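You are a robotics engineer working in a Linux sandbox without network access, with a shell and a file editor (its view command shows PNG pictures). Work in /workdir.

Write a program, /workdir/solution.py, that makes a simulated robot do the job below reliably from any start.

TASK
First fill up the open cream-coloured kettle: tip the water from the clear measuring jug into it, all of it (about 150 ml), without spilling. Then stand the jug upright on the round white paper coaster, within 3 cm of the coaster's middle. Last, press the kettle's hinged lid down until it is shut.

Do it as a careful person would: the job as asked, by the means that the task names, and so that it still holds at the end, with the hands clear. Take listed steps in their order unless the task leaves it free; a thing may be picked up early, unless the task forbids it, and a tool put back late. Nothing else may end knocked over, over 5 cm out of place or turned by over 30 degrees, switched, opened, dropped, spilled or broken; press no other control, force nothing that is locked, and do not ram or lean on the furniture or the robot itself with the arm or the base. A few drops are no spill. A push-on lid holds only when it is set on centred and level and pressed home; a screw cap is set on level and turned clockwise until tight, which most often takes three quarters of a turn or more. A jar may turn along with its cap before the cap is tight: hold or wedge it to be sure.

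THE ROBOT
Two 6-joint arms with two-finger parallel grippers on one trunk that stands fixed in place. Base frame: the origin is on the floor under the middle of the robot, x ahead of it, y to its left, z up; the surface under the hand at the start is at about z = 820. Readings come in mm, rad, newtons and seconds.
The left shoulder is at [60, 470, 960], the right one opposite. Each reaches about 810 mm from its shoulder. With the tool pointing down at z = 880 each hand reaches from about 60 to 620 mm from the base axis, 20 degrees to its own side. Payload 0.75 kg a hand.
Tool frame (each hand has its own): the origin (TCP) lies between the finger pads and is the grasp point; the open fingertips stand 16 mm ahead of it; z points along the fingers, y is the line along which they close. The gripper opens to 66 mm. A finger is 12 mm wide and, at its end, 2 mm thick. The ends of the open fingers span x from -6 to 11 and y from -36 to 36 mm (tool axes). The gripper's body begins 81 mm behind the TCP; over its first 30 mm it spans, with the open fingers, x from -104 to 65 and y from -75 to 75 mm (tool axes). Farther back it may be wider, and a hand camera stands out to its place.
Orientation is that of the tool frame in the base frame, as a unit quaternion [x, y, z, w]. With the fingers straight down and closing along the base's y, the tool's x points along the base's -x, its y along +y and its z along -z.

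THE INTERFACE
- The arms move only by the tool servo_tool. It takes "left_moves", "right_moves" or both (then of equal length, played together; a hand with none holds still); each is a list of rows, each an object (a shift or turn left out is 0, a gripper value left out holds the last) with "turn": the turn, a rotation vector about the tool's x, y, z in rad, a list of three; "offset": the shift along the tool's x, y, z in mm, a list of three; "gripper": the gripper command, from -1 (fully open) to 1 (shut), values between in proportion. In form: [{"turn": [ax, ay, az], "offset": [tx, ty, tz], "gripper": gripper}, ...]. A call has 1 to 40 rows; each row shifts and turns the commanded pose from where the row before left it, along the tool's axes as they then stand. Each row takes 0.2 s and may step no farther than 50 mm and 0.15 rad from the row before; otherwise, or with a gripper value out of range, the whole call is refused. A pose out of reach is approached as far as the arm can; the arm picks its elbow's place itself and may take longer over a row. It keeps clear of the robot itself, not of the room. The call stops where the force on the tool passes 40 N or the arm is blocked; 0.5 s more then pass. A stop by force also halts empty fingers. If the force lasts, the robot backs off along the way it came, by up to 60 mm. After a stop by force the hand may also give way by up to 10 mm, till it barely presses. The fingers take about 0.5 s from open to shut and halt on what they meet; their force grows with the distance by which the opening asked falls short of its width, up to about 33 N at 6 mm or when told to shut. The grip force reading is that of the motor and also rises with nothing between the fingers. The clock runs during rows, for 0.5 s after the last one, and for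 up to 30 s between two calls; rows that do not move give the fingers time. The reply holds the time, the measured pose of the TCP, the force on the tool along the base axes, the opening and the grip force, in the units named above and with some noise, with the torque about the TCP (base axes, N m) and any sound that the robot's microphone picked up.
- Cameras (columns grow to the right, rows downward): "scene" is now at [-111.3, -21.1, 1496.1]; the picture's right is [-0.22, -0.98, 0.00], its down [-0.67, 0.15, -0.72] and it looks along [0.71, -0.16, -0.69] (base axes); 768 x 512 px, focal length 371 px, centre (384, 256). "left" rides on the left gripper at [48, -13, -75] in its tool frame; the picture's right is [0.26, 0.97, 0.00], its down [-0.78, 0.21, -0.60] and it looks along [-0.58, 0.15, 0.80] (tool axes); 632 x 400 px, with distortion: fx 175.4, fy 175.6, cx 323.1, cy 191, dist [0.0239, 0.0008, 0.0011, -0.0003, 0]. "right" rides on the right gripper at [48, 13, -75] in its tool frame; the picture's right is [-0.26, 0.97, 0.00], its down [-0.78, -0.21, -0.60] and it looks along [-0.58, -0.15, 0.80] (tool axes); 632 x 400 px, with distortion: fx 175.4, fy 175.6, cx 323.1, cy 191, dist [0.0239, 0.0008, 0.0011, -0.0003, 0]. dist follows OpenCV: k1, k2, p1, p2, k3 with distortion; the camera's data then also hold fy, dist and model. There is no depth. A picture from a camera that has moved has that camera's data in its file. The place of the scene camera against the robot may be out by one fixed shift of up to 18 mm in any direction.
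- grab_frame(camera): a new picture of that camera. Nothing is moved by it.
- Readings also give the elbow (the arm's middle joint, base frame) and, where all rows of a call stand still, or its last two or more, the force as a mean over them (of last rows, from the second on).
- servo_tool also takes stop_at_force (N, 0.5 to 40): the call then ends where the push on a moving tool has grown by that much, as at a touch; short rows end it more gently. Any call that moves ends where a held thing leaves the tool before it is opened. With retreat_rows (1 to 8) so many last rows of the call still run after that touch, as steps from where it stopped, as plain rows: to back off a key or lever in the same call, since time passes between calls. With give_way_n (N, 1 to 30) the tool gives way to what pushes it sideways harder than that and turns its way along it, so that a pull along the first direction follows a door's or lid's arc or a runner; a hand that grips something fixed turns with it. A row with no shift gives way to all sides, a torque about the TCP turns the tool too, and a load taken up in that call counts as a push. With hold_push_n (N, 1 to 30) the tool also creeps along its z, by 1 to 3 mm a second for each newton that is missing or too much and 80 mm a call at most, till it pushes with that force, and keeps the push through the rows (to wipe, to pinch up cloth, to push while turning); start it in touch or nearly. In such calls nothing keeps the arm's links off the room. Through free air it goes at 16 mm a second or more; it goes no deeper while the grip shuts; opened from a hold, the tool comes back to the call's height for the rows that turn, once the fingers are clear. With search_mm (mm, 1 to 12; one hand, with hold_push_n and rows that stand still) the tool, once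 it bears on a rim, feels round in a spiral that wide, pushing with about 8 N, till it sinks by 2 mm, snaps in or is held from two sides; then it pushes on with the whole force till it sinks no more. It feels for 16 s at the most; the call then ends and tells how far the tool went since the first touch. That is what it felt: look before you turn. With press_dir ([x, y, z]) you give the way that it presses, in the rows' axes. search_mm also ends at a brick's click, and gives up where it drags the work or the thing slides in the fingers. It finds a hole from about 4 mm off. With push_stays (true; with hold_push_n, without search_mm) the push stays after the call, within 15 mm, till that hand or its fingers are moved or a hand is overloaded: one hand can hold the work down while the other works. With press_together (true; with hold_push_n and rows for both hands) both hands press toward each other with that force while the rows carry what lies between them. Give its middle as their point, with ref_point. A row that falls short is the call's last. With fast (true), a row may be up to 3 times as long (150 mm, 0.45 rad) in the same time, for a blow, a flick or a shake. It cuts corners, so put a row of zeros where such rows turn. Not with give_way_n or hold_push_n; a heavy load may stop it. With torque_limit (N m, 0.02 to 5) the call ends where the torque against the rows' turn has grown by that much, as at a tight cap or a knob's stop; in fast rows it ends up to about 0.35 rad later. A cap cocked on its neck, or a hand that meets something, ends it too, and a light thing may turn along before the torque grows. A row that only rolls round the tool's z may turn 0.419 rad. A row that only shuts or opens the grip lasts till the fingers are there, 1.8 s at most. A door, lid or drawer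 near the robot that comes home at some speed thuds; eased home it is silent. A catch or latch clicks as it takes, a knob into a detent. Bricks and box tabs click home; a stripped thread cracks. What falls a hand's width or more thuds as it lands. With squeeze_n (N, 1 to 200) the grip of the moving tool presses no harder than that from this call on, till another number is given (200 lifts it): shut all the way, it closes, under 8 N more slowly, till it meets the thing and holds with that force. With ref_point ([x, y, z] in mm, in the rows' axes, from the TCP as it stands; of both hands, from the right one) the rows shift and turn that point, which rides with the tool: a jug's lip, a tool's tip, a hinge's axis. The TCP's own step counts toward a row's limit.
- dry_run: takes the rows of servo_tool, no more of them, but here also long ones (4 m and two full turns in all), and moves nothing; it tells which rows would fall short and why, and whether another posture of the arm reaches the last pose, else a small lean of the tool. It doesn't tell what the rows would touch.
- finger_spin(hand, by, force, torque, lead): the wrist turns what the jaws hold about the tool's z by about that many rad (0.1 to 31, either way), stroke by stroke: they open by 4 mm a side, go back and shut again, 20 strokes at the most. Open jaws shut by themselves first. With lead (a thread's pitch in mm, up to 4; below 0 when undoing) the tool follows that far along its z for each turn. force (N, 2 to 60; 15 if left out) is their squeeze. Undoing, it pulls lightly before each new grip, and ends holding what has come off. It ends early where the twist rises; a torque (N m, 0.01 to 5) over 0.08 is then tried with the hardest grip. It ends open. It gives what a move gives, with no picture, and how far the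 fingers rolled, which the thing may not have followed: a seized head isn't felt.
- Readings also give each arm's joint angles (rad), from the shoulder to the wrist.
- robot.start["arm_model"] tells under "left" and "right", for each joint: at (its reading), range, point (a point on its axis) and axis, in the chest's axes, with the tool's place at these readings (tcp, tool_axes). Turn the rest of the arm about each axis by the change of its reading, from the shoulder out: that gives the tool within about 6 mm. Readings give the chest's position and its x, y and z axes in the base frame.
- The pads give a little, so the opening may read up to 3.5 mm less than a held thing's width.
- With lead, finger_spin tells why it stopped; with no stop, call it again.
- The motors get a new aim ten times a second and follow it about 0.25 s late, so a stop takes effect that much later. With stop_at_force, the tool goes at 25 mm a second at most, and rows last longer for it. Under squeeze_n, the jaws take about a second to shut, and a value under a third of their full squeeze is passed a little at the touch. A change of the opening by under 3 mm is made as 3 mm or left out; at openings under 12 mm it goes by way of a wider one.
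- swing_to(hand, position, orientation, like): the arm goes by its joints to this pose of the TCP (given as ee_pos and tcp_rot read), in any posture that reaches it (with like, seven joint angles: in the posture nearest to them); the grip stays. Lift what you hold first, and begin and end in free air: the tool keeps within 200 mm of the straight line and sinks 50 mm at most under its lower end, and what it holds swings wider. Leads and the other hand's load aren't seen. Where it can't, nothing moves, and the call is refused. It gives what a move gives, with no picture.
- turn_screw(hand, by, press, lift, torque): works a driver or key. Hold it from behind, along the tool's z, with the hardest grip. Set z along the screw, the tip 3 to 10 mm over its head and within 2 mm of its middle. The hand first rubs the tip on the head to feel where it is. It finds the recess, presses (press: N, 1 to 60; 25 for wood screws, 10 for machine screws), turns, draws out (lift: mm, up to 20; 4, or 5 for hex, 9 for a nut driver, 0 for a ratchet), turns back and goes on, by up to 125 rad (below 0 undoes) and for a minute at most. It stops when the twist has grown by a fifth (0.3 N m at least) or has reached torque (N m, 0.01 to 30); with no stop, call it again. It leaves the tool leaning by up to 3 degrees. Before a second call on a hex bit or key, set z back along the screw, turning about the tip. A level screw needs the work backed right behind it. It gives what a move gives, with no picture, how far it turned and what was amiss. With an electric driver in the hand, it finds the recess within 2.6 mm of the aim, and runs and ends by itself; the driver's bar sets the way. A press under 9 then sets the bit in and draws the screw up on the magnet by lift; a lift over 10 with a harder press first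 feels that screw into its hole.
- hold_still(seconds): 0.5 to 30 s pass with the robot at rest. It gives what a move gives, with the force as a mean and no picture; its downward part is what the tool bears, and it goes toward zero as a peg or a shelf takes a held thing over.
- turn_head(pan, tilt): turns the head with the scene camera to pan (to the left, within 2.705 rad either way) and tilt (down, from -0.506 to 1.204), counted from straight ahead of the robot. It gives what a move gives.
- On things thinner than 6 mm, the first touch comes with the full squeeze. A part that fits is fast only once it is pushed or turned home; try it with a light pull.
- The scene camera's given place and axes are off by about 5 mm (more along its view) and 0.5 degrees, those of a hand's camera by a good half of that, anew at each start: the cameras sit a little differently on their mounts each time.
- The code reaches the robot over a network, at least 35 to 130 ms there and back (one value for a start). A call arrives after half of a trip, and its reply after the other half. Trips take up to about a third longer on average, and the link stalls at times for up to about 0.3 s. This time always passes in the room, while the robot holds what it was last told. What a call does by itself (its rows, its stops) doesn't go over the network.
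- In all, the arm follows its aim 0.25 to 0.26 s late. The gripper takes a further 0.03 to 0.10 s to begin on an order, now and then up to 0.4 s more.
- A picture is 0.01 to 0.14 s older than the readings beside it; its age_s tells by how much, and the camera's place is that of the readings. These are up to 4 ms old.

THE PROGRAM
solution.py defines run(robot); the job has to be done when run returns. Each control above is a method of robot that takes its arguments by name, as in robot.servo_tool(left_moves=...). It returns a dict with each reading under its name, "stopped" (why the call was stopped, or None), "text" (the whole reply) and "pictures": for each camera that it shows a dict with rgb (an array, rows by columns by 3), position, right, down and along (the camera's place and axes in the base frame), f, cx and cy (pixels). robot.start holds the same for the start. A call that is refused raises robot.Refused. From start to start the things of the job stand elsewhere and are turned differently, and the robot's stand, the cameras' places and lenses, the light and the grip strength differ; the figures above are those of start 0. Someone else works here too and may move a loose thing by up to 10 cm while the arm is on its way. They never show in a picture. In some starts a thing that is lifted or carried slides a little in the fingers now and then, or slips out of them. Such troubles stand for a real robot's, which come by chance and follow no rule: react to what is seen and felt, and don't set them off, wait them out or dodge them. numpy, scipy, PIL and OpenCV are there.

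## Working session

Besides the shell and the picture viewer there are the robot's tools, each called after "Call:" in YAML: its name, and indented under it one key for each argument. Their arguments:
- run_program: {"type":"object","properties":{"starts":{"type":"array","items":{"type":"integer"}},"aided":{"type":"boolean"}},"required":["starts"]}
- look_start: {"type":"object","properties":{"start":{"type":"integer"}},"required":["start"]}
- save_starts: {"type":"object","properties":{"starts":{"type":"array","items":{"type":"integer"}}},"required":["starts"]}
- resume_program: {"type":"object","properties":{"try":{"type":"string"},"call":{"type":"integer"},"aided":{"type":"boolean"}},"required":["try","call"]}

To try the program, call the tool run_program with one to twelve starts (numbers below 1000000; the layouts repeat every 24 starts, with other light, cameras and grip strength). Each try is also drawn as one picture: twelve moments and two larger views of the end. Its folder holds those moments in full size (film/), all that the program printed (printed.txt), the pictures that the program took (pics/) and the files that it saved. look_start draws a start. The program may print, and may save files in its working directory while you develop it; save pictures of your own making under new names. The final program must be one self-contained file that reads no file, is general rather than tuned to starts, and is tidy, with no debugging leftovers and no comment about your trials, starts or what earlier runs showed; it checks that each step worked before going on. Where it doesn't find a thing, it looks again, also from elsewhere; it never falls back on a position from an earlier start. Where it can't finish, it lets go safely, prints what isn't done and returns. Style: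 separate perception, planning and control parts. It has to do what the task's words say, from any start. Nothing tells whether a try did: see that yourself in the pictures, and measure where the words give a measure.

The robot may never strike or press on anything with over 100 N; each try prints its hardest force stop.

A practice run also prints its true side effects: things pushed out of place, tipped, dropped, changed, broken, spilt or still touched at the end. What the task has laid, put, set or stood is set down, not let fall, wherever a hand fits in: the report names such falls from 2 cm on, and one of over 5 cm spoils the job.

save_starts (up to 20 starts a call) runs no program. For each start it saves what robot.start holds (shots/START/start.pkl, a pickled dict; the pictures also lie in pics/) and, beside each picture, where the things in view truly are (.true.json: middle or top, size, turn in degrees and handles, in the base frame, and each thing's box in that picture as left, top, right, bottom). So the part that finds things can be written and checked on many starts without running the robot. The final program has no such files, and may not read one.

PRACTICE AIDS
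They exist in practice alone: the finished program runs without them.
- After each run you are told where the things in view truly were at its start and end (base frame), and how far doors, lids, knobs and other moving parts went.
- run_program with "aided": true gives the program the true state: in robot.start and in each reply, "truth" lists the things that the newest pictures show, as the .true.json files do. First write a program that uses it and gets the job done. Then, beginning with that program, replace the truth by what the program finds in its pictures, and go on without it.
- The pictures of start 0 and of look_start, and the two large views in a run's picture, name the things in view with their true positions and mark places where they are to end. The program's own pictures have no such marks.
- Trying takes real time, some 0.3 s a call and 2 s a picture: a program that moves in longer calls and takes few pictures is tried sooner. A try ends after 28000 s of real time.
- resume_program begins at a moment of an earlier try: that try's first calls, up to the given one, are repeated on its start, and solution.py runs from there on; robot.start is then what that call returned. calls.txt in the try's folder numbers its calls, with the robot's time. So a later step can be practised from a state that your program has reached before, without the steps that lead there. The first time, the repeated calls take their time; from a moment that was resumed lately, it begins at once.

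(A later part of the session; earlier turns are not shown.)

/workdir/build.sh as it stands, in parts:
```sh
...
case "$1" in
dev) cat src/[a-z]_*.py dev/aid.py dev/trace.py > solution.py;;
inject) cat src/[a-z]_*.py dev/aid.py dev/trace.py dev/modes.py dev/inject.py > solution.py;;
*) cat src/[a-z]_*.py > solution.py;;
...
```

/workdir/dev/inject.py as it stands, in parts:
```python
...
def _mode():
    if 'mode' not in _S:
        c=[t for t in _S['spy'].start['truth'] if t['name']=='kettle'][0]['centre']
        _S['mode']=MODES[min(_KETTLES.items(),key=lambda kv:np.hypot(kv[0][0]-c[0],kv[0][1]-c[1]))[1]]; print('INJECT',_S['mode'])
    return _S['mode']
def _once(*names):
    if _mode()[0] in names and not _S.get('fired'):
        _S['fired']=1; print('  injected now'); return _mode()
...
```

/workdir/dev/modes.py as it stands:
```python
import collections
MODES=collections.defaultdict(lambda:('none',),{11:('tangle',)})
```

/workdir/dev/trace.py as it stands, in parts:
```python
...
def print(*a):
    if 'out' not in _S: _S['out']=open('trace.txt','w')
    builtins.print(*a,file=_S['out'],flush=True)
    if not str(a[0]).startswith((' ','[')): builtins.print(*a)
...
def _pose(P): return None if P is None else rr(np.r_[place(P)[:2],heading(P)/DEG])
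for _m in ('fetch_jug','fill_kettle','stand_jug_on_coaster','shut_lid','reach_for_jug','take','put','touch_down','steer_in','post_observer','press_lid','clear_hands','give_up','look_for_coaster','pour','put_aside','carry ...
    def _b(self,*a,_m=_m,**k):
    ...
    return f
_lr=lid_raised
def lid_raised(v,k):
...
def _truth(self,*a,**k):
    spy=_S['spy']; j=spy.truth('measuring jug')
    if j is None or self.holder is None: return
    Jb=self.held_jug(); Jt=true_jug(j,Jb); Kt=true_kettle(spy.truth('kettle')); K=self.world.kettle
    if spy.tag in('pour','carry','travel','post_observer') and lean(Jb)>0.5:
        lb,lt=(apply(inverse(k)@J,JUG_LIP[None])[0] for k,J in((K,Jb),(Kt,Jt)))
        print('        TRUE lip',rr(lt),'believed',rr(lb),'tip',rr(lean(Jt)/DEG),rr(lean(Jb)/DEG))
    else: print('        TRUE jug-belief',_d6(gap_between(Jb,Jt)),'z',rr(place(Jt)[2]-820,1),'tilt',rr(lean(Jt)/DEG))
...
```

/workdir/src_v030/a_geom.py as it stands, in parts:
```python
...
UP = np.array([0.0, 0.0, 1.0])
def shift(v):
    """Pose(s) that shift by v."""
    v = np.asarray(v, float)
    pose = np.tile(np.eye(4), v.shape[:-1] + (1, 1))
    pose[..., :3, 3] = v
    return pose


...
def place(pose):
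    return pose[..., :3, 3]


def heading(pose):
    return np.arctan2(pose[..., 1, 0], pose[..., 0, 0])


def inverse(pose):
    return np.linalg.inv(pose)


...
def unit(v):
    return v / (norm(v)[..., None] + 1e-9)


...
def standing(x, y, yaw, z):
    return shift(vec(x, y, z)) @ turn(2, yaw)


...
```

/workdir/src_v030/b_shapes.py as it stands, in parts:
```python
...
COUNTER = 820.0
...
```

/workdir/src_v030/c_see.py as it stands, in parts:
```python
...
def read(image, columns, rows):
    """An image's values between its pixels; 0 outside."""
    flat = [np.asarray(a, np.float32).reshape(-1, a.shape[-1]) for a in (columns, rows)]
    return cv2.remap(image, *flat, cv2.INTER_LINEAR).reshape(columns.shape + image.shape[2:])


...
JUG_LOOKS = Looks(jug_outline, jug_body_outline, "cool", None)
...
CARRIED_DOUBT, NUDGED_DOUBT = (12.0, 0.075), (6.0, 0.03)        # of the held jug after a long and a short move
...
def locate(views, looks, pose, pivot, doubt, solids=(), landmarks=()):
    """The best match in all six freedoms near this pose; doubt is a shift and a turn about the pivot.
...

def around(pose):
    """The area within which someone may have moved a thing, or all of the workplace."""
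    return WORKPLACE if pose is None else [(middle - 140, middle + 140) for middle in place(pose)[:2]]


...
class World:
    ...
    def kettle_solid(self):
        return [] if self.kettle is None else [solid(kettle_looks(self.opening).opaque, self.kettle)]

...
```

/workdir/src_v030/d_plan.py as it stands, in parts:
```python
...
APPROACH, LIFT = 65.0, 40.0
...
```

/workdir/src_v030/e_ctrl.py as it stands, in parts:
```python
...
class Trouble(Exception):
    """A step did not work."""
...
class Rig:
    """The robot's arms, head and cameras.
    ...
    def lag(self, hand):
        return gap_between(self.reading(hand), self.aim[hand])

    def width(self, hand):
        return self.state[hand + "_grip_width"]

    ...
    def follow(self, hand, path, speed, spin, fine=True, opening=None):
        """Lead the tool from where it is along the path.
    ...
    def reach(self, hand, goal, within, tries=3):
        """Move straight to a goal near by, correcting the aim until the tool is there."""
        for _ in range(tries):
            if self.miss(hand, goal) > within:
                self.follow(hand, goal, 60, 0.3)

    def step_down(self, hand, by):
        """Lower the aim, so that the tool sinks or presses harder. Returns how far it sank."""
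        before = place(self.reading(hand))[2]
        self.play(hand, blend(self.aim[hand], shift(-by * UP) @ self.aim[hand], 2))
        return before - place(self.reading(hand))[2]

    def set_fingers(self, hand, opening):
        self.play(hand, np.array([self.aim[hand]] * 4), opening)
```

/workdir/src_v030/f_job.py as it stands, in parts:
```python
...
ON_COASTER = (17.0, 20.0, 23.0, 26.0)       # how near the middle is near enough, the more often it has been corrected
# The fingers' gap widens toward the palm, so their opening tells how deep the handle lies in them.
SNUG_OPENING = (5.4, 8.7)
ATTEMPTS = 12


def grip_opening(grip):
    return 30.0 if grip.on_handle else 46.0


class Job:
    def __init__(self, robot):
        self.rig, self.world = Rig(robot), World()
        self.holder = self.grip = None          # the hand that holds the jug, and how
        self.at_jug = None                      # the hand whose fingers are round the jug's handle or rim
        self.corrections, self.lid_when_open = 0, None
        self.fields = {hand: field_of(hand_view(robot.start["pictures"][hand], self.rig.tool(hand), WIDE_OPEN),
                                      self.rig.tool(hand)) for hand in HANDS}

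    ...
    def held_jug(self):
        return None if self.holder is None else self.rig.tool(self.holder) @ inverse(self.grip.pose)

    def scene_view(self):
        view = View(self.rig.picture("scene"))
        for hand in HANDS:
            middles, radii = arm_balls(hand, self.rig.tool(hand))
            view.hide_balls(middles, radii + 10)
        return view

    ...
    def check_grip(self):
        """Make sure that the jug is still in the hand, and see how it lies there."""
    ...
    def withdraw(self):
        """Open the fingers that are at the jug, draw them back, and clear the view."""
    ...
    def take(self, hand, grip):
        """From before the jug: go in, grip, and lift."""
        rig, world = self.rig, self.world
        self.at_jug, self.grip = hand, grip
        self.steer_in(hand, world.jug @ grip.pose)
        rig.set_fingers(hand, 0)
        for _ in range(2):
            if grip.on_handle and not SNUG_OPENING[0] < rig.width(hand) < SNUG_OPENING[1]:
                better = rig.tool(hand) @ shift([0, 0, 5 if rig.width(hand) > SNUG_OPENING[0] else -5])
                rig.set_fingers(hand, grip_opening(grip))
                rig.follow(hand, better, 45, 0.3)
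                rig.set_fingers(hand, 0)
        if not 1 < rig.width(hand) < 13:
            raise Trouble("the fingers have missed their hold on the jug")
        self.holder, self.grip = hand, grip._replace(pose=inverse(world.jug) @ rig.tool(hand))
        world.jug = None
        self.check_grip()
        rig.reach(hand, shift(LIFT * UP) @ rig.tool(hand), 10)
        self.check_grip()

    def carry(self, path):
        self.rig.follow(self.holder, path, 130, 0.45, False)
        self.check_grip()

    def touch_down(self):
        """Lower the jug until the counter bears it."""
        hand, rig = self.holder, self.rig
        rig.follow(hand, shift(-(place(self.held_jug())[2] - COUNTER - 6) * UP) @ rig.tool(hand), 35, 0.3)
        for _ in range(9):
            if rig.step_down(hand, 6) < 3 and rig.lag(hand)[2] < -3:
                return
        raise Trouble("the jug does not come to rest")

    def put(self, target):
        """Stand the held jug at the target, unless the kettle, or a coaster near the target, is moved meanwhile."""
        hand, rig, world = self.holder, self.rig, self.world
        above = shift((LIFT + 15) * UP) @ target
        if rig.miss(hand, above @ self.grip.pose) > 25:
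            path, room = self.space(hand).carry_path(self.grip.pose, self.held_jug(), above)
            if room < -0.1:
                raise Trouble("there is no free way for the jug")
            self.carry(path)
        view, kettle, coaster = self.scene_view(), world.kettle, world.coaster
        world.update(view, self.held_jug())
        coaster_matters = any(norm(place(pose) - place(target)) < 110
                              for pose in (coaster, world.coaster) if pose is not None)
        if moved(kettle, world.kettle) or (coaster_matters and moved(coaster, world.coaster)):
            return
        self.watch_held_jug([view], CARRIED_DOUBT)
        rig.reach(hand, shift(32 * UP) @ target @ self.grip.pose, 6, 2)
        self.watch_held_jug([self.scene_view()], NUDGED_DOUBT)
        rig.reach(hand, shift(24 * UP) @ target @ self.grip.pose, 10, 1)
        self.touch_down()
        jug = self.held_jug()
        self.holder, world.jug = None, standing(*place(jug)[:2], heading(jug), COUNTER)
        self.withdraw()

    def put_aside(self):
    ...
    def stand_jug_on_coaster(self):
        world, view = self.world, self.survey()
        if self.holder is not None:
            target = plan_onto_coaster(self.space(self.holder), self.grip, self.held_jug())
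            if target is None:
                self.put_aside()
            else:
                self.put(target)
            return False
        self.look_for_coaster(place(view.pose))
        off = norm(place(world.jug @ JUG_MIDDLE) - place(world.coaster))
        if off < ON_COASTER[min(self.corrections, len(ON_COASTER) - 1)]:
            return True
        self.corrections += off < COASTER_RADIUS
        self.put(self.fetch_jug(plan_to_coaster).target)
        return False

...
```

```bash
cd /workdir; cat src/d_plan.py
```

```text
# ======================================================================================
# Planning: the arm
# ======================================================================================

HANDS = ("left", "right")
SHOULDER = {"left": np.array([60.0, 470.0, 960.0]), "right": np.array([60.0, -470.0, 960.0])}
UPPER_ARM, FOREARM, HAND, ELBOW_CRANK = 305.8, 300.0, 200.0, 0.196
JOINT_LOW = np.array([-3.05, -1.81, 0.03, -3.05, -1.83, -3.05])
JOINT_HIGH = np.array([3.05, 1.22, 3.10, 3.05, 2.19, 3.05])
LONGEST_SPAN = 597.0        # from shoulder to wrist; a straighter elbow may lock
WRIST_TO_TOOL = shift([HAND, 0, 0]) @ turn(1, np.pi / 2)

# Balls (x, y, z, radius) that cover the hand, in the tool frame, and points that cover the jug.
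FINGER_BALLS = np.array([(0, side * y, z, r) for side in (-1, 1)
                         for y, z, r in ((19, 10, 7), (24, -15, 12), (30, -45, 20))], float)
BODY_BALLS = np.array([(x, y, -93, 17) for x in (-17, 17) for y in (-60, -30, 0, 30, 60)]
                      + [(-80, 0, -108, 30), (-48, 0, -115, 20), (50, 13, -85, 17), (50, -13, -85, 17),
                         (0, 0, -130, 38), (0, 0, -165, 38), (0, 0, -200, 42)], float)
JUG_POINTS = np.concatenate([wall_points(JUG, np.arange(n) * 2 * np.pi / n, np.full(n, z))
                             for z, n in ((0, 10), (45, 10), (90, 10), (120, 12), (JUG.height, 20))])


def other(hand):
    return HANDS[hand == "left"]


def tool_pose(hand, q):
    """Forward kinematics; q is waist, shoulder, elbow, forearm roll, wrist pitch and tool roll."""
    waist, shoulder, elbow, roll, pitch, spin = np.moveaxis(q, -1, 0)
    return (shift(SHOULDER[hand]) @ turn(2, waist) @ turn(1, shoulder + ELBOW_CRANK - np.pi / 2)
            @ shift([UPPER_ARM, 0, 0]) @ turn(1, elbow - ELBOW_CRANK) @ shift([FOREARM, 0, 0])
            @ turn(0, roll) @ turn(1, pitch) @ turn(0, spin) @ WRIST_TO_TOOL)


def wrist_from_shoulder(hand, tool):
    return place(tool) - HAND * tool[..., :3, 2] - SHOULDER[hand]


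def within_reach(hand, tools):
    """Tool poses, drawn toward the shoulder where they lie too far from it."""
    outward = wrist_from_shoulder(hand, tools)
    return shift(-unit(outward) * np.maximum(norm(outward) - LONGEST_SPAN, 0)[..., None]) @ tools


def posture(hand, tool):
    """Inverse kinematics, elbow up: the joint angles, the elbow's place and the shoulder-to-wrist span."""
    v = wrist_from_shoulder(hand, tool)
    span = norm(v)
    bend = np.arccos(np.clip((span ** 2 - UPPER_ARM ** 2 - FOREARM ** 2) / (2 * UPPER_ARM * FOREARM), -1, 1))
    waist = np.arctan2(v[..., 1], v[..., 0])
    slope = (np.arctan2(np.hypot(v[..., 0], v[..., 1]), v[..., 2])
             - np.arctan2(FOREARM * np.sin(bend), UPPER_ARM + FOREARM * np.cos(bend)))
    m = turn(1, np.pi / 2 - slope - bend) @ turn(2, -waist) @ tool @ inverse(WRIST_TO_TOOL)
    q = np.stack([waist, slope - ELBOW_CRANK, bend + ELBOW_CRANK, np.arctan2(m[..., 1, 0], -m[..., 2, 0]),
                  np.arccos(np.clip(m[..., 0, 0], -1, 1)), np.arctan2(m[..., 0, 1], m[..., 0, 2])], -1)
    elbow = SHOULDER[hand] + UPPER_ARM * (np.sin(slope)[..., None] * toward(waist) + np.cos(slope)[..., None] * UP)
    return q, elbow, span


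def about_shoulder(hand, tools, angles):
    """Tool poses after the shoulder has been lowered by these angles."""
    axes = toward(posture(hand, tools)[0][..., 0] + np.pi / 2) * np.asarray(angles)[..., None]
    return shift(SHOULDER[hand]) @ twist(np.concatenate([0 * axes, axes], -1)) @ shift(-SHOULDER[hand]) @ tools


def joint_room(hand, tool, loaded=False):
    """Room is a margin on a common scale: 1 and more is easy, below 0 is impossible.

    With the wrist straight, or right over the shoulder, the arm could flip into another posture."""
    q, _, span = posture(hand, tool)
    to_limit = np.minimum(q - JOINT_LOW, JOINT_HIGH - q).min(-1)
    outreach = norm(wrist_from_shoulder(hand, tool)[..., :2])
    return np.minimum.reduce([(LONGEST_SPAN - span) / (45 if loaded else 22), (to_limit - 0.05) / 0.2,
                              (q[..., 4] - 0.2) / 0.25, (outreach - 70) / 45])


def gap_room(gap):
    return (gap - 3) / 22


def arm_balls(hand, tool):
    """Middles and radii of balls that cover the fingers, the hand and the forearm, in that order."""
    balls = np.concatenate([FINGER_BALLS, BODY_BALLS])
    wrist = SHOULDER[hand] + wrist_from_shoulder(hand, tool)
    share = np.array([0.15, 0.3, 0.45, 0.6, 0.8, 1.0])[:, None]
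    forearm = wrist[..., None, :] + share * (posture(hand, tool)[1] - wrist)[..., None, :]
    return np.concatenate([apply(tool, balls[:, :3]), forearm], -2), np.r_[balls[:, 3], np.full(len(share), 42.0)]


def from_balls(points, middles, radii):
    gap = np.inf
    for middle, radius in zip(middles, radii):
        gap = np.minimum(gap, norm(points - middle) - radius)
    return gap


class Space:
    """What one arm has to keep clear of: kettle, mugs, counter, trunk, and any poses of the jug and of the other arm."""

    def __init__(self, hand, world, jugs=(), other_tools=()):
        self.hand, self.world, self.jugs = hand, world, jugs
        self.kettle, self.opening, self.mugs = world.kettle, world.opening, world.mugs
        self.other_arms = [arm_balls(other(hand), tool) for tool in other_tools]

    def from_things(self, points):
        local = apply(inverse(self.kettle), points)
        gaps = [from_kettle_body(local), from_lid(local, self.opening)]
        gaps += [from_jug(apply(inverse(jug), points)) for jug in self.jugs]
        gaps += [from_wall(points - mug, MUG) for mug in self.mugs]
        gaps += [from_balls(points, middles[1::3], radii[1::3] + 45) for middles, radii in self.other_arms]
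        return np.minimum.reduce(gaps)

    def room(self, tool, held=None, gripping=None, care=1.0):
        """Room at tool poses; held is the tool's pose in the jug it carries, gripping the jug it is taking.

        With more care, the same room takes wider gaps."""
        balls, radii = arm_balls(self.hand, tool)
        trunk = np.hypot(balls[..., 0] + 120, balls[..., 1]) - 90
        gap = np.minimum.reduce([self.from_things(balls), balls[..., 2] - COUNTER - 8, trunk]) - radii
        if gripping is not None:
            n = len(FINGER_BALLS)
            to_jug = from_jug(apply(inverse(gripping), balls[..., n:, :])) - radii[n:] + 18
            gap[..., n:] = np.minimum(gap[..., n:], to_jug)
        gap = gap.min(-1)
        if held is not None:
            points = apply(tool @ inverse(held), JUG_POINTS)
            gap = np.minimum(gap, np.minimum(self.from_things(points), points[..., 2] - COUNTER).min(-1))
        return np.minimum(joint_room(self.hand, tool), gap_room(gap / care))

    def search_path(self, start, end, spread, to_tool, held=None, bounds=None):
        """Bend the straight way from start to end until it has room. Returns the tool's path and its least room."""
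        rng = np.random.default_rng(0)
        middle = np.array([start + (end - start) / 3, start + (end - start) * 2 / 3])
        spread = np.array([spread, spread], float)
        best = middle
        for _ in range(6):
            controls = middle + spread * rng.normal(size=(70, 2, len(start))) * rng.uniform(0.2, 1.2, (70, 1, 1))
            controls[0] = best
            if bounds is not None:
                controls = np.clip(controls, *bounds)
            paths = to_tool(bezier(start, controls, end))
            room = self.room(paths, held, care=1.6)
            strides = np.abs(np.diff(posture(self.hand, paths)[0], axis=1))
            smooth = (0.9 - strides.max(-1)) / 0.3
            room[:, 1:] = np.minimum(room[:, 1:], smooth)
            length = norm(np.diff(place(paths), axis=1)).sum(1) + 60 * strides.sum((1, 2))
            wanted = np.minimum(1.4, np.minimum(room[0, 0], room[0, -1]) + 4 * np.sin(np.linspace(0, np.pi, room.shape[1])))
            short = np.maximum(wanted - room, 0)
            order = np.argsort((short ** 2).sum(1) + 5 * short.max(1) + length / 400)
            best, middle = controls[order[0]], controls[order[:7]].mean(0)
            spread = 0.5 * spread + 0.6 * controls[order[:7]].std(0)
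            if short[order[0]].max() < 0.15:
                break
        path = paths[order[0]]
        return path, min(self.room(path[2:-1], held).min(), smooth[order[0]].min())

    def free_path(self, start, end):
        """A way for the empty hand, planned in the joints."""
        a, b = posture(self.hand, start)[0], posture(self.hand, end)[0]
        return self.search_path(a, b, [0.3, 0.5, 0.4, 0.3, 0.4, 0.2], lambda q: tool_pose(self.hand, q))

    def carry_path(self, held, start, end):
        """A way for the held jug between two of its poses that never tips it farther than it is at one of them."""
        pivot = shift(place(held))
        a, b = (np.r_[place(jug @ pivot), jug_angles(jug)] for jug in (start, end))
        bounds = (np.array([-np.inf, -np.inf, min(a[2], b[2]), -np.inf, -0.1, -0.35]),
                  np.array([np.inf, np.inf, np.inf, np.inf, max(a[4], b[4], 0.1), 0.35]))

        def to_tool(v):
            return shift(v[..., :3]) @ turn(2, v[..., 3]) @ turn(1, v[..., 4]) @ turn(0, v[..., 5]) @ inverse(pivot) @ held

        swing = wrap(b[3] - a[3])
        found = []
        for swing in [swing] + [swing - 2 * np.pi * np.sign(swing)] * int(abs(swing) > 2.3):
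            b[3] = a[3] + swing
            found.append(self.search_path(a, b, [110, 110, 130, 0.4, 0.3, 0.12], to_tool, held, bounds))
        return max(found, key=lambda path_and_room: path_and_room[1])


def jug_angles(jug):
    """Heading, tip toward the spout and sideways roll; good for any tip."""
    side = jug[:3, 1]
    yaw, roll = np.arctan2(-side[0], side[1]), np.arcsin(side[2])
    rest = turn(2, -yaw) @ jug @ turn(0, -roll)
    tip = np.arctan2(rest[0, 2], rest[0, 0])
    return yaw, tip, np.arctan2(*(turn(1, -tip) @ turn(2, -yaw) @ jug)[[2, 1], 1])


def bezier(start, controls, end, count=20):
    t = np.linspace(0, 1, count)[:, None]
    return ((1 - t) ** 3 * start + 3 * t * (1 - t) ** 2 * controls[:, None, 0]
            + 3 * t ** 2 * (1 - t) * controls[:, None, 1] + t ** 3 * end)


# ======================================================================================
# Planning: grips, pour and hand-overs
# ======================================================================================

Grip = namedtuple("Grip", "pose on_handle cost")       # pose: the tool in the jug's frame
Pour = namedtuple("Pour", "azimuth lip margin")        # lip: its place in the kettle's frame
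Move = namedtuple("Move", "hand grip target")          # take the jug and stand it at target

APPROACH, LIFT = 65.0, 40.0
POUR_START, POUR_END = 45 * DEG, 103 * DEG
STREAM_SPEED, STREAM_RADIUS = 300.0, 8.0
HAND_OVER_COST, EXTRA_MOVE_COST, FAILURE_COST, HOPELESS = 0.15, 0.4, 0.15, -3.0

# The handle is taken from its side; with the hand rolled over, its camera shows less of the jug.
HANDLE_GRIPS = [Grip(shift([HANDLE_X, 0, 101 - dip / 6]) @ pointing(side * np.pi / 2, dip * DEG, roll)
                     @ shift([0, 0, 5]), True, cost + roll / 20)
                for side in (-1, 1) for roll in (0, np.pi) for dip, cost in ((2, 0.1), (12, 0), (25, 0.05), (40, 0.25))]
RIM_GRIPS = [Grip(turn(2, at * DEG) @ shift([JUG.top - 2, 0, JUG.height - 14]) @ turn(1, 4 * DEG)
                  @ pointing(-np.pi / 2, (90 + slant) * DEG, roll), False, 0.5 + abs(slant) / 200)
             for at in (-130, -95, -60, 60, 95, 130) for slant in (-30, 0, 30) for roll in (0, np.pi)]


def grip_poses(grips):
    return np.array([grip.pose for grip in grips])


def set_down_lean(grip):
    """How to lean a jug that has turned in the fingers, so that the hand is level and clears the counter."""
    along = grip.pose[:3, 2]
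    return twist(np.r_[0, 0, 0, unit(np.cross(UP, along)) * max(np.arcsin(along[2]), 0)])


def take_room(space, jugs, grips):
    """Room for taking (or leaving) standing jugs with each of the grips: jugs x grips."""
    jugs = jugs[..., None, None, :, :]
    tools = jugs @ grip_poses(grips)[:, None] @ shift(vec(0, 0, [0, -APPROACH / 2, -APPROACH]))
    lifted = shift(LIFT * UP) @ tools[..., 0, :, :]
    return np.minimum(space.room(tools, gripping=jugs).min(-1), joint_room(space.hand, lifted, loaded=True))


def plan_stand_off(space, jug, grip):
    """A tool pose short of the grip, from which the hand's camera shows the whole jug."""
    back, up = np.array(list(itertools.product((125, 105, 85, APPROACH), (0, 30, 60)))).T
    tools = shift(up[:, None] * UP) @ jug @ grip.pose @ shift(vec(0, 0, -back))
    return tools[(np.minimum(space.room(tools), 1.2) + back / 150 - up / 300).argmax()]


def pour_poses(kettle, azimuth, lip, tips):
    """The jug's poses at these tips; its lip starts higher, so that its belly clears the kettle's rim."""
    rise = np.interp(tips, [45 * DEG, 62 * DEG, 80 * DEG], [30, 12, 0])
    rise = np.maximum(rise - np.maximum(lip[..., None, 2] - KETTLE.height - 40, 0), 0)
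    lips = apply(kettle, lip[..., None, :] + rise[..., None] * UP)
    return shift(lips) @ turn(2, azimuth) @ turn(1, tips) @ shift(-JUG_LIP)


POUR_TIPS = np.array([POUR_START, 60 * DEG, 75 * DEG, 90 * DEG, POUR_END])


def pour_options(kettle):
    """For each direction, the place for the lip that leaves most margin to the lid and to the mouth's edge."""
    lips = np.array(list(itertools.product(np.arange(0, 41, 5.0), np.arange(-20, 21, 5.0),
                                           KETTLE.height + np.array([30, 42, 55, 70]))))
    fall = lips[:, 2] - KETTLE.height
    options = []
    for relative in np.arange(80, 281, 10) * DEG:
        points = apply(pour_poses(np.eye(4), relative, lips, POUR_TIPS), JUG_POINTS)
        gap = np.minimum(from_kettle_body(points), from_lid(points)).min((-1, -2))
        landing = lips + STREAM_SPEED * np.sqrt(2 * (fall + 10) / 9810)[:, None] * toward(relative)
        inside = KETTLE_MOUTH - STREAM_RADIUS - np.maximum(norm(lips[:, :2]), norm(landing[:, :2]))
        margin = np.minimum(gap, inside) - 0.03 * fall
        best = margin.argmax()
        options.append(Pour(heading(kettle) + relative, lips[best], margin[best]))
    return options


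def pour_worth(space, options, grips):
    """How good it is to pour with each grip in each of the ways: grips x options."""
    jugs = np.array([pour_poses(space.kettle, o.azimuth, o.lip, POUR_TIPS) for o in options])
    tools = jugs[None] @ grip_poses(grips)[:, None, None]
    strides = np.abs(np.diff(posture(space.hand, tools)[0], axis=2)).max((-1, -2))
    room = np.minimum(space.room(tools), joint_room(space.hand, tools, loaded=True)).min(-1)
    return joined(np.minimum(room, (1.2 - strides) / 0.4), np.array([(o.margin - 10) / 18 for o in options]))


def way_to_pour(space, grip, jug, pour):
    start = pour_poses(space.kettle, pour.azimuth, pour.lip, POUR_TIPS)[0]
    return space.carry_path(grip.pose, jug, start)


def first_that_holds(ranked, true_worth, tries=8):
    """Check (hoped worth, choice) pairs, best first, until no unchecked one can beat the best checked."""
    best = (HOPELESS, None)
    for hoped, choice in sorted(ranked, key=lambda pair: -pair[0])[:tries]:
        if hoped < best[0] + 0.08:
            break
        best = max(best, (hoped + joined(true_worth(choice) + 0.2) - 1, choice), key=lambda pair: pair[0])
    return best


def joined(*rooms):
    """The worth of steps that all have to work: each tight one takes some off, an impossible one spoils it."""
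    return 1 - sum(np.maximum(1 - r, 0) ** 2 + 10 * (r < 0) for r in rooms)


def costs(space, grips):
    """What each grip costs; more for each time that it has failed with this hand."""
    failed = [move.grip for move in space.world.failed_moves if move.hand == space.hand]
    return np.array([grip.cost + FAILURE_COST * sum(grip is failed_grip for failed_grip in failed) for grip in grips])


def standing_poses(world):
    """The jug on each free spot in every heading, where it is well clear of the kettle."""
    yaws = np.arange(24) * 15 * DEG
    poses = standing(world.spots[:, None, 0], world.spots[:, None, 1], yaws[None, :], COUNTER).reshape(-1, 4, 4)
    points = np.concatenate([JUG_POINTS[::2], [(HANDLE_X, 0, 40), (HANDLE_X, 0, 130)]])
    return poses[from_kettle_body(apply(inverse(world.kettle) @ poses, points)).min(-1) > 25]


def move_effort(jug, targets):
    return norm(place(targets) - place(jug)) / 1500 + np.abs(wrap(heading(targets) - heading(jug))) / 25


def carry_room(space, grip, start, end):
    lift = shift(LIFT * UP)
    return space.carry_path(grip.pose, lift @ start, lift @ end)[1]


def best_move(spaces, jug, targets, worth_there):
    """The best Move of the standing jug to one of the targets; worth_there(hand, grips) is targets x grips."""
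    grips, ranked = HANDLE_GRIPS + RIM_GRIPS, []
    for hand, space in spaces.items():
        here = take_room(space, jug, grips)
        usable = [grip for grip, room in zip(grips, here) if room > 0]
        if usable:
            worth = (worth_there(hand, usable) + joined(here[here > 0]) - 1 - costs(space, usable)
                     - move_effort(jug, targets)[:, None])
            ranked += [(worth[t, g], Move(hand, usable[g], targets[t]))
                       for g in range(len(usable)) for t in np.argsort(-worth[:, g])[:2]]
    return first_that_holds(ranked, lambda move: carry_room(spaces[move.hand], move.grip, jug, move.target), 14)


def best_stopover(spaces, jug, targets, worth):
    """The best Move to one of these poses on the counter, from which the job goes on with the given worth."""
    keep = np.argsort(move_effort(jug, targets) - worth)[:50]
    targets, worth = targets[keep], worth[keep] - EXTRA_MOVE_COST
    return best_move(spaces, jug, targets, lambda hand, grips:
                     worth[:, None] + joined(take_room(spaces[hand], targets, grips)) - 1)


def plan_pour(world):
    """A Move without target, to pour with; or one that brings the jug to where it can be poured from; or None."""
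    jug, spaces = world.jug, {hand: Space(hand, world) for hand in HANDS}
    options = pour_options(world.kettle)
    pouring, ranked = {}, []
    for hand, cost in zip(HANDS, (0, HAND_OVER_COST)):
        cost += EXTRA_MOVE_COST * world.failed_pours.count(hand)
        pouring[hand] = pour_worth(spaces[hand], options, HANDLE_GRIPS) - costs(spaces[hand], HANDLE_GRIPS)[:, None] - cost
        worth = pouring[hand] + joined(take_room(spaces[hand], jug, HANDLE_GRIPS))[:, None] - 1
        ranked += [(worth[g, o], (hand, HANDLE_GRIPS[g], options[o]))
                   for g in range(len(HANDLE_GRIPS)) for o in np.argsort(-worth[g])[:2]]
    direct, choice = first_that_holds(ranked, lambda c: way_to_pour(spaces[c[0]], c[1], shift(LIFT * UP) @ jug, c[2])[1])
    if direct < 1 - EXTRA_MOVE_COST - HAND_OVER_COST - 0.15:
        targets = standing_poses(world)
        worth = np.full(len(targets), -np.inf)
        for hand in HANDS:
            by_grip = pouring[hand].max(1)
            good = np.argsort(-by_grip)[:6]
            there = joined(take_room(spaces[hand], targets, [HANDLE_GRIPS[i] for i in good])) - 1
            worth = np.maximum(worth, (there + by_grip[good]).max(1))
        staged, move = best_stopover(spaces, jug, targets, worth)
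        if staged > direct:
            return move
    return choice and Move(choice[0], choice[1], None)


def choose_pour(space, grip, jug):
    """The best way to pour from the jug in the hand, or None."""
    options = pour_options(space.kettle)
    worth = pour_worth(space, options, [grip])[0]
    return first_that_holds(list(zip(worth, options)), lambda pour: way_to_pour(space, grip, jug, pour)[1])[1]


def on_coaster(world):
    return world.coaster @ turn(2, np.arange(36) * 10 * DEG)


def coaster_worth(space, grips):
    """For each heading on the coaster and each grip; the hand had better stay on the robot's side of it."""
    targets = on_coaster(space.world)
    ahead = place(targets[:, None] @ grip_poses(grips) @ shift([0, 0, -100]))[..., 0] - place(space.world.coaster)[0]
    return joined(take_room(space, targets, grips)) - np.maximum(ahead + 90, 0) / 150


def plan_onto_coaster(space, grip, jug):
    """The pose on the coaster for the jug in this hand, or None if the hand does not get there with ease."""
    if space.world.coaster is None:
        return None
    lean = set_down_lean(grip)
    targets = on_coaster(space.world) @ lean
    worth = coaster_worth(space, [grip._replace(pose=lean @ grip.pose)])[:, 0] - move_effort(jug, targets) / 3
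    worth, target = first_that_holds(list(zip(worth, targets)), lambda target: carry_room(space, grip, jug, target))
    return target if worth > 0 else None


def plan_hand_over(space, grip, jug):
    """A pose on the counter for the jug in this hand, if possible one from which the other hand can go on; or None."""
    world = space.world
    helper = Space(other(space.hand), world)
    targets, lean = standing_poses(world), set_down_lean(grip)
    worth = joined(take_room(space, targets @ lean, [grip])[:, 0]) - norm(place(targets) - world.spots[0]) / 1500
    keep = np.argsort(-worth)[:120]
    targets, worth = targets[keep], worth[keep] - move_effort(jug, targets[keep]) / 3
    grips = HANDLE_GRIPS + RIM_GRIPS[::3]
    onward = 1 if world.coaster is None else coaster_worth(helper, grips).max(0)
    worth += np.maximum((joined(take_room(helper, targets, grips)) + onward - costs(helper, grips)).max(1) - 2, -1.5)
    ranked = list(zip(worth - worth.max(), targets @ lean))
    return first_that_holds(ranked, lambda target: carry_room(space, grip, jug, target), 20)[1]


def plan_to_coaster(world):
    """A Move that stands the jug on the coaster, or else one that brings it within the other hand's reach; or None."""
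    if world.coaster is None:
        return None
    spaces = {hand: Space(hand, world) for hand in HANDS}
    move = best_move(spaces, world.jug, on_coaster(world), lambda hand, grips: coaster_worth(spaces[hand], grips))[1]
    if move is None:
        targets = standing_poses(world)
        worth = np.max([(joined(take_room(space, targets, HANDLE_GRIPS)) - 1
                         + coaster_worth(space, HANDLE_GRIPS).max(0)).max(1) for space in spaces.values()], 0)
        move = best_stopover(spaces, world.jug, targets, worth)[1]
    return move


# ======================================================================================
# Planning: the lid and places to look from
# ======================================================================================

FINGERTIP = 16.0
PUSH_RADIUS, PUSH_SIDE, LID_TOP, LID_HOVER = 80.0, 30.0, 8.0, 45.0
PUSH_ANGLES = np.array([108, 95, 82, 70, 55, 40, 25, 12, 0]) * DEG
PUSH_DIPS = (25, 35, 45, 55, 65, 78)        # of the fingers, in degrees; the flat ones are for a kettle that stands far off


def lid_push_poses(kettle, orientation, side, openings):
    """Tool poses with the shut fingers' tips on the lid, beside its knob, at these openings of the lid."""
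    tips = place(kettle @ lid_frame(openings) @ shift([PUSH_RADIUS, side * PUSH_SIDE, LID_TOP]))
    return shift(tips) @ orientation @ shift([0, 0, -FINGERTIP])


def plan_lid(world, tools):
    """A hand and its tool's poses for pushing the lid shut, or None."""
    kettle = world.kettle
    angles = itertools.product(np.arange(-180, 180, 15), PUSH_DIPS, (0, 90, 180, -90))
    azimuth, dip, roll = np.array(list(angles)).T * DEG
    orientations = pointing(azimuth, dip, roll)
    count, ranked = len(FINGER_BALLS), []
    for hand, side in itertools.product(HANDS, (-1, 1)):
        poses = lid_push_poses(kettle, orientations[:, None], side, PUSH_ANGLES)
        balls, radii = arm_balls(hand, poses)
        local = apply(inverse(kettle), balls)
        gap = from_kettle_body(local[..., count:, :]) - radii[count:]
        for i, angle in enumerate(PUSH_ANGLES):
            gap[:, i] = np.minimum(gap[:, i], from_lid(local[:, i, count:], min(angle, LID_OPEN)) - radii[count:])
        shaft = apply(inverse(kettle) @ poses[:, 0], vec(0, 0, [10, -15, -40]))
        shaft_gap = (from_lid(shaft) - [6, 10, 18]).min(-1)
        room = np.minimum(joint_room(hand, poses), gap_room(gap.min(-1))).min(-1)
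        hover_room = joint_room(hand, shift(LID_HOVER * UP) @ poses[:, 0], loaded=True)
        worth = (joined(room - 0.3, gap_room(shaft_gap) + 0.2, hover_room)
                 - np.cos(dip) / 2 - np.maximum(45 * DEG - dip, 0) - np.abs(roll) / 30)
        for tried_hand, tried_poses in world.tried_pushes:
            worth -= FAILURE_COST * (tried_hand == hand) * np.maximum(1 + poses[:, 0, :3, 2] @ tried_poses[0, :3, 2], 0)
        ranked += [(worth[i], (hand, poses[i])) for i in np.argsort(-worth)[:4]]

    def way_room(choice):
        hand, poses = choice
        space = Space(hand, world, [world.jug], [tools[other(hand)]])
        return space.free_path(tools[hand], shift(LID_HOVER * UP) @ poses[0])[1]

    return first_that_holds(ranked, way_room)[1]


HAND_CAMERA = np.array([48.0, 0.0, -75.0])
KETTLE_POINTS = np.concatenate([wall_points(KETTLE, ROUND[:-1:6], np.full(10, z)) for z in (10, 100, KETTLE.height)])


def plan_vantage(space, tool, field, points, liking):
    """A pose for the empty hand whose camera shows the points, or None; liking(tools, sights) adds to their worth."""
    middle = (points.min(0) + points.max(0)) / 2
    azimuth, dip, distance = np.array(list(itertools.product(np.arange(24) * 15 * DEG, (0.2, 0.5, 0.8, 1.1), (270, 350)))).T
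    roll, nod = np.array(list(itertools.product(np.arange(-3, 5) * 45 * DEG, (0.14, 0.35, 0.55)))).T
    sights = pointing(azimuth, dip)[:, :3, 2]
    eyes = middle - distance[:, None] * sights
    tools = shift(eyes)[:, None] @ pointing(azimuth[:, None], dip[:, None], roll) @ turn(1, nod) @ shift(-HAND_CAMERA)
    rays = points[:, None] + np.arange(30, 210, 18.0)[:, None] * unit(eyes[:, None] - points)[:, :, None]
    gap = from_lid(apply(inverse(space.kettle), rays), space.opening)
    for middles, radii in space.other_arms:
        gap = np.minimum(gap, from_balls(rays, middles, radii))
    shown = (field(tools, points) & (gap.min(-1) > 8)[:, None]).mean(-1)
    balls, radii = arm_balls(space.hand, tools)
    over_clutter = gap_room((balls[..., 2] - radii).min(-1) - COUNTER - 75)
    worth = (joined(space.room(tools) - 0.5, over_clutter) + 3 * (shown - 1) + liking(tools, sights[:, None])
             - (distance[:, None] - 270) / 800).ravel()
    ranked = [(worth[i] - worth.max(), tools.reshape(-1, 4, 4)[i]) for i in np.argsort(-worth)[:12]]
    return first_that_holds(ranked, lambda goal: space.free_path(tool, goal)[1], 12)[1]


def plan_pour_vantage(space, tool, field, jug, scene_eye):
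    """A vantage on kettle and jug across the scene camera's line of sight, and out of its way."""
    def liking(tools, sights):
        in_the_way = from_segment(arm_balls(space.hand, tools)[0], scene_eye, mouth).min(-1)
        return norm(np.cross(sights, unit(mouth - scene_eye))) - np.maximum(1 - in_the_way / 160, 0)

    mouth = place(space.kettle) + KETTLE.height * UP
    points = np.concatenate([apply(space.kettle, KETTLE_POINTS), apply(jug, JUG_POINTS[::2])])
    return plan_vantage(space, tool, field, points, liking)


def plan_vantage_behind(space, tool, field, thing, scene_eye):
    """A vantage, from as high up as may be, on a thing and on the counter that it hides from the scene camera."""
    away = unit((place(thing) - scene_eye) * [1, 1, 0])
    points = np.concatenate([apply(thing, JUG_POINTS[::6]), place(thing) + 150 * away + square(50, 50)])
    return plan_vantage(space, tool, field, points, lambda _, sights: -sights[..., 2] + (sights @ away < 0.3))


def plan_lid_vantage(space, tool, field, push):
    """A vantage on the kettle in much the posture of the push, so that the arm is off in much the same way."""
    def liking(tools, _):
        return -norm((posture(space.hand, tools)[0] - posture(space.hand, push)[0]) * [1, 1, 1, 0.7, 0.7, 0.4])

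    return plan_vantage(space, tool, field, apply(space.kettle, KETTLE_POINTS), liking)
```

```bash
cd /workdir; python3 - <<'EOF'
import re
p='src/c_see.py'; s=open(p).read()
s=s.replace('''def around(pose):
    """The area within''','''def seen_drop(view, jug, pivot, solids):
    """How far the jug has to sink at the pivot, from this pose, to show as it does; one camera tells no distances."""
    seen = locate([view], JUG_LOOKS, jug, pivot, CARRIED_DOUBT, solids)
    sight = unit(pivot - place(view.pose))
    across = UP - sight * sight[2]
    return (pivot - place(seen.pose @ inverse(jug) @ shift(pivot))) @ across / across[2]


def around(pose):
    """The area within''')
open(p,'w').write(s)
p='src/f_job.py'; s=open(p).read()
s=s.replace('''SNUG_OPENING = (5.4, 8.7)
''','''SNUG_OPENING = (5.4, 8.7)
MOST_SLIDE = (10.0, 13.0, 16.0, 22.0)       # of the jug in the fingers as it is lifted, the more often it has slid
''')
s=s.replace('''        self.corrections, self.lid_when_open = 0, None
''','''        self.corrections, self.slides, self.lid_when_open = 0, 0, None
''')
s=s.replace('''        self.check_grip()
        rig.reach(hand, shift(LIFT * UP) @ rig.tool(hand), 10)
        self.check_grip()
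''','''        self.check_grip()
        self.lift_off()
        self.check_grip()

    def lift_off(self):
        """Lift the jug; if it slides in the fingers, stand it down again and let go."""
        hand, rig, world = self.holder, self.rig, self.world

        def drop():
            return seen_drop(self.scene_view(), self.held_jug(), place(rig.tool(hand)), world.kettle_solid())

        tool, jug, drop_before = rig.tool(hand), self.held_jug(), drop()
        rig.reach(hand, shift(LIFT * UP) @ tool, 10)
        if drop() - drop_before > loosened(MOST_SLIDE, self.slides):
            self.slides += 1
            self.touch_down(place(tool)[2])
            self.release(jug)
            rig.follow(hand, tool, 35, 0.3)
            raise Trouble("the jug slides in the fingers")
''')
s=s.replace('''    def touch_down(self):
        """Lower the jug until the counter bears it."""
        hand, rig = self.holder, self.rig
        rig.follow(hand, shift(-(place(self.held_jug())[2] - COUNTER - 6) * UP) @ rig.tool(hand), 35, 0.3)
        for _ in range(9):
            if rig.step_down(hand, 6) < 3 and rig.lag(hand)[2] < -3:
                return
        raise Trouble("the jug does not come to rest")
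''','''    def touch_down(self, lowest):
        """Lower the jug until the counter bears it, but the hand no lower than this. Returns whether the jug was felt to rest."""
        hand, rig = self.holder, self.rig
        while place(rig.tool(hand))[2] > lowest:
            if rig.step_down(hand, 6) < 3 and rig.lag(hand)[2] < -3:
                return True
        return False

    def release(self, jug):
        self.rig.set_fingers(self.holder, grip_opening(self.grip))
        self.holder, self.world.jug = None, standing(*place(jug)[:2], heading(jug), COUNTER)
''')
s=s.replace('''        self.touch_down()
        jug = self.held_jug()
        self.holder, world.jug = None, standing(*place(jug)[:2], heading(jug), COUNTER)
        self.withdraw()
''','''        rig.follow(hand, shift((COUNTER + 6 - place(self.held_jug())[2]) * UP) @ rig.tool(hand), 35, 0.3)
        if not self.touch_down(place(rig.tool(hand))[2] - 48):
            raise Trouble("the jug does not come to rest")
        self.release(self.held_jug())
        self.withdraw()
''')
s=s.replace('''        if off < ON_COASTER[min(self.corrections, len(ON_COASTER) - 1)]:''','''        if off < loosened(ON_COASTER, self.corrections):''')
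s=s.replace('''def grip_opening(grip):''','''def loosened(limits, times):
    return limits[min(times, len(limits) - 1)]


def grip_opening(grip):''')
open(p,'w').write(s)
EOF
diff src_v030/f_job.py src/f_job.py | head -120
```

```text
12a13
> MOST_SLIDE = (10.0, 13.0, 16.0, 22.0)       # of the jug in the fingers as it is lifted, the more often it has slid
15a17,20
> def loosened(limits, times):
>     return limits[min(times, len(limits) - 1)]
> 
> 
25c30
<         self.corrections, self.lid_when_open = 0, None
---
>         self.corrections, self.slides, self.lid_when_open = 0, 0, None
245c250
<         rig.reach(hand, shift(LIFT * UP) @ rig.tool(hand), 10)
---
>         self.lift_off()
247a253,268
>     def lift_off(self):
>         """Lift the jug; if it slides in the fingers, stand it down again and let go."""
>         hand, rig, world = self.holder, self.rig, self.world
> 
>         def drop():
>             return seen_drop(self.scene_view(), self.held_jug(), place(rig.tool(hand)), world.kettle_solid())
> 
>         tool, jug, drop_before = rig.tool(hand), self.held_jug(), drop()
>         rig.reach(hand, shift(LIFT * UP) @ tool, 10)
>         if drop() - drop_before > loosened(MOST_SLIDE, self.slides):
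>             self.slides += 1
>             self.touch_down(place(tool)[2])
>             self.release(jug)
>             rig.follow(hand, tool, 35, 0.3)
>             raise Trouble("the jug slides in the fingers")
> 
252,253c273,274
<     def touch_down(self):
<         """Lower the jug until the counter bears it."""
---
>     def touch_down(self, lowest):
>         """Lower the jug until the counter bears it, but the hand no lower than this. Returns whether the jug was felt to rest."""
255,256c276
<         rig.follow(hand, shift(-(place(self.held_jug())[2] - COUNTER - 6) * UP) @ rig.tool(hand), 35, 0.3)
<         for _ in range(9):
---
>         while place(rig.tool(hand))[2] > lowest:
258,259c278,283
<                 return
<         raise Trouble("the jug does not come to rest")
---
>                 return True
>         return False
> 
>     def release(self, jug):
>         self.rig.set_fingers(self.holder, grip_opening(self.grip))
>         self.holder, self.world.jug = None, standing(*place(jug)[:2], heading(jug), COUNTER)
280,282c304,307
<         self.touch_down()
<         jug = self.held_jug()
<         self.holder, world.jug = None, standing(*place(jug)[:2], heading(jug), COUNTER)
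---
>         rig.follow(hand, shift((COUNTER + 6 - place(self.held_jug())[2]) * UP) @ rig.tool(hand), 35, 0.3)
>         if not self.touch_down(place(rig.tool(hand))[2] - 48):
>             raise Trouble("the jug does not come to rest")
>         self.release(self.held_jug())
367c392
<         if off < ON_COASTER[min(self.corrections, len(ON_COASTER) - 1)]:
---
>         if off < loosened(ON_COASTER, self.corrections):
```

```bash
cd /workdir; python3 - <<'EOF'
p='src/f_job.py'; s=open(p).read()
s=s.replace('''            self.touch_down(place(tool)[2])
            self.release(jug)
            rig.follow(hand, tool, 35, 0.3)
''','''            self.touch_down(place(tool)[2])
            self.leave_standing(jug)
            rig.set_fingers(hand, grip_opening(self.grip))
            rig.follow(hand, tool, 35, 0.3)
''')
s=s.replace('''        """Lower the jug until the counter bears it, but the hand no lower than this. Returns whether the jug was felt to rest."""
        hand, rig = self.holder, self.rig
        while place(rig.tool(hand))[2] > lowest:
            if rig.step_down(hand, 6) < 3 and rig.lag(hand)[2] < -3:
                return True
        return False

    def release(self, jug):
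        self.rig.set_fingers(self.holder, grip_opening(self.grip))
        self.holder''','''        """Lower the hand, to this height at most. Returns whether the counter was felt to bear the jug."""
        hand, rig = self.holder, self.rig
        for _ in range(14):
            if place(rig.tool(hand))[2] > lowest and rig.step_down(hand, 6) < 3 and rig.lag(hand)[2] < -3:
                return True
        return False

    def leave_standing(self, jug):
        self.holder''')
s=s.replace("self.release(self.held_jug())","self.leave_standing(self.held_jug())")
open(p,'w').write(s)

p='dev/inject.py'; s=open(p).read()
if 'liftslide' not in s:
    s+='''

_reach=Rig.reach
def _reach2(self,hand,goal,within,tries=3):
    if _S['spy'].tag=='lift_off':
        _S['lifts']=_S.get('lifts',0)+1
        if _mode()[0]=='liftslide' and _S['lifts']==_mode()[2] and _once('liftslide'):
            self.set_fingers(hand,self.width(hand)+7); self.follow(hand,shift(_mode()[1]*UP)@self.tool(hand),60,0.3); self.set_fingers(hand,0)
            self.follow(hand,goal,60,0.3)
    _reach(self,hand,goal,within,tries)
Rig.reach=_reach2
'''
open(p,'w').write(s)
p='dev/trace.py'; s=open(p).read()
s=s.replace("'put_aside','carry'","'put_aside','lift_off','carry'")
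if '_sd=' not in s:
    s=s.replace("_lr=lid_raised","_sd=seen_drop\ndef seen_drop(*a):\n    r=_sd(*a); print('      seen_drop %.1f'%r); _truth(_S['job']); return r\n_lr=lid_raised")
open(p,'w').write(s)
open('dev/modes.py','w').write('''import collections
MODES=collections.defaultdict(lambda:('none',),{14:('liftslide',30,2),0:('liftslide',30,1),1:('liftslide',20,1),2:('liftslide',15,1),3:('liftslide',25,1),4:('liftslide',20,2),5:('liftslide',33,1)})
''')
EOF
./build.sh inject; sed -n 236,312p src/f_job.py
```

```text
        self.at_jug, self.grip = hand, grip
        self.steer_in(hand, world.jug @ grip.pose)
        rig.set_fingers(hand, 0)
        for _ in range(2):
            if grip.on_handle and not SNUG_OPENING[0] < rig.width(hand) < SNUG_OPENING[1]:
                better = rig.tool(hand) @ shift([0, 0, 5 if rig.width(hand) > SNUG_OPENING[0] else -5])
                rig.set_fingers(hand, grip_opening(grip))
                rig.follow(hand, better, 45, 0.3)
                rig.set_fingers(hand, 0)
        if not 1 < rig.width(hand) < 13:
            raise Trouble("the fingers have missed their hold on the jug")
        self.holder, self.grip = hand, grip._replace(pose=inverse(world.jug) @ rig.tool(hand))
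        world.jug = None
        self.check_grip()
        self.lift_off()
        self.check_grip()

    def lift_off(self):
        """Lift the jug; if it slides in the fingers, stand it down again and let go."""
        hand, rig, world = self.holder, self.rig, self.world

        def drop():
            return seen_drop(self.scene_view(), self.held_jug(), place(rig.tool(hand)), world.kettle_solid())

        tool, jug, drop_before = rig.tool(hand), self.held_jug(), drop()
        rig.reach(hand, shift(LIFT * UP) @ tool, 10)
        if drop() - drop_before > loosened(MOST_SLIDE, self.slides):
            self.slides += 1
            self.touch_down(place(tool)[2])
            self.leave_standing(jug)
            rig.set_fingers(hand, grip_opening(self.grip))
            rig.follow(hand, tool, 35, 0.3)
            raise Trouble("the jug slides in the fingers")

    def carry(self, path):
        self.rig.follow(self.holder, path, 130, 0.45, False)
        self.check_grip()

    def touch_down(self, lowest):
        """Lower the hand, to this height at most. Returns whether the counter was felt to bear the jug."""
        hand, rig = self.holder, self.rig
        for _ in range(14):
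            if place(rig.tool(hand))[2] > lowest and rig.step_down(hand, 6) < 3 and rig.lag(hand)[2] < -3:
                return True
        return False

    def leave_standing(self, jug):
        self.holder, self.world.jug = None, standing(*place(jug)[:2], heading(jug), COUNTER)

    def put(self, target):
        """Stand the held jug at the target, unless the kettle, or a coaster near the target, is moved meanwhile."""
        hand, rig, world = self.holder, self.rig, self.world
        above = shift((LIFT + 15) * UP) @ target
        if rig.miss(hand, above @ self.grip.pose) > 25:
            path, room = self.space(hand).carry_path(self.grip.pose, self.held_jug(), above)
            if room < -0.1:
                raise Trouble("there is no free way for the jug")
            self.carry(path)
        view, kettle, coaster = self.scene_view(), world.kettle, world.coaster
        world.update(view, self.held_jug())
        coaster_matters = any(norm(place(pose) - place(target)) < 110
                              for pose in (coaster, world.coaster) if pose is not None)
        if moved(kettle, world.kettle) or (coaster_matters and moved(coaster, world.coaster)):
            return
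        self.watch_held_jug([view], CARRIED_DOUBT)
        rig.reach(hand, shift(32 * UP) @ target @ self.grip.pose, 6, 2)
        self.watch_held_jug([self.scene_view()], NUDGED_DOUBT)
        rig.reach(hand, shift(24 * UP) @ target @ self.grip.pose, 10, 1)
        rig.follow(hand, shift((COUNTER + 6 - place(self.held_jug())[2]) * UP) @ rig.tool(hand), 35, 0.3)
        if not self.touch_down(place(rig.tool(hand))[2] - 48):
            raise Trouble("the jug does not come to rest")
        self.leave_standing(self.held_jug())
        self.withdraw()

    def put_aside(self):
        target = plan_hand_over(self.space(self.holder), self.grip, self.held_jug())
        if target is None:
```

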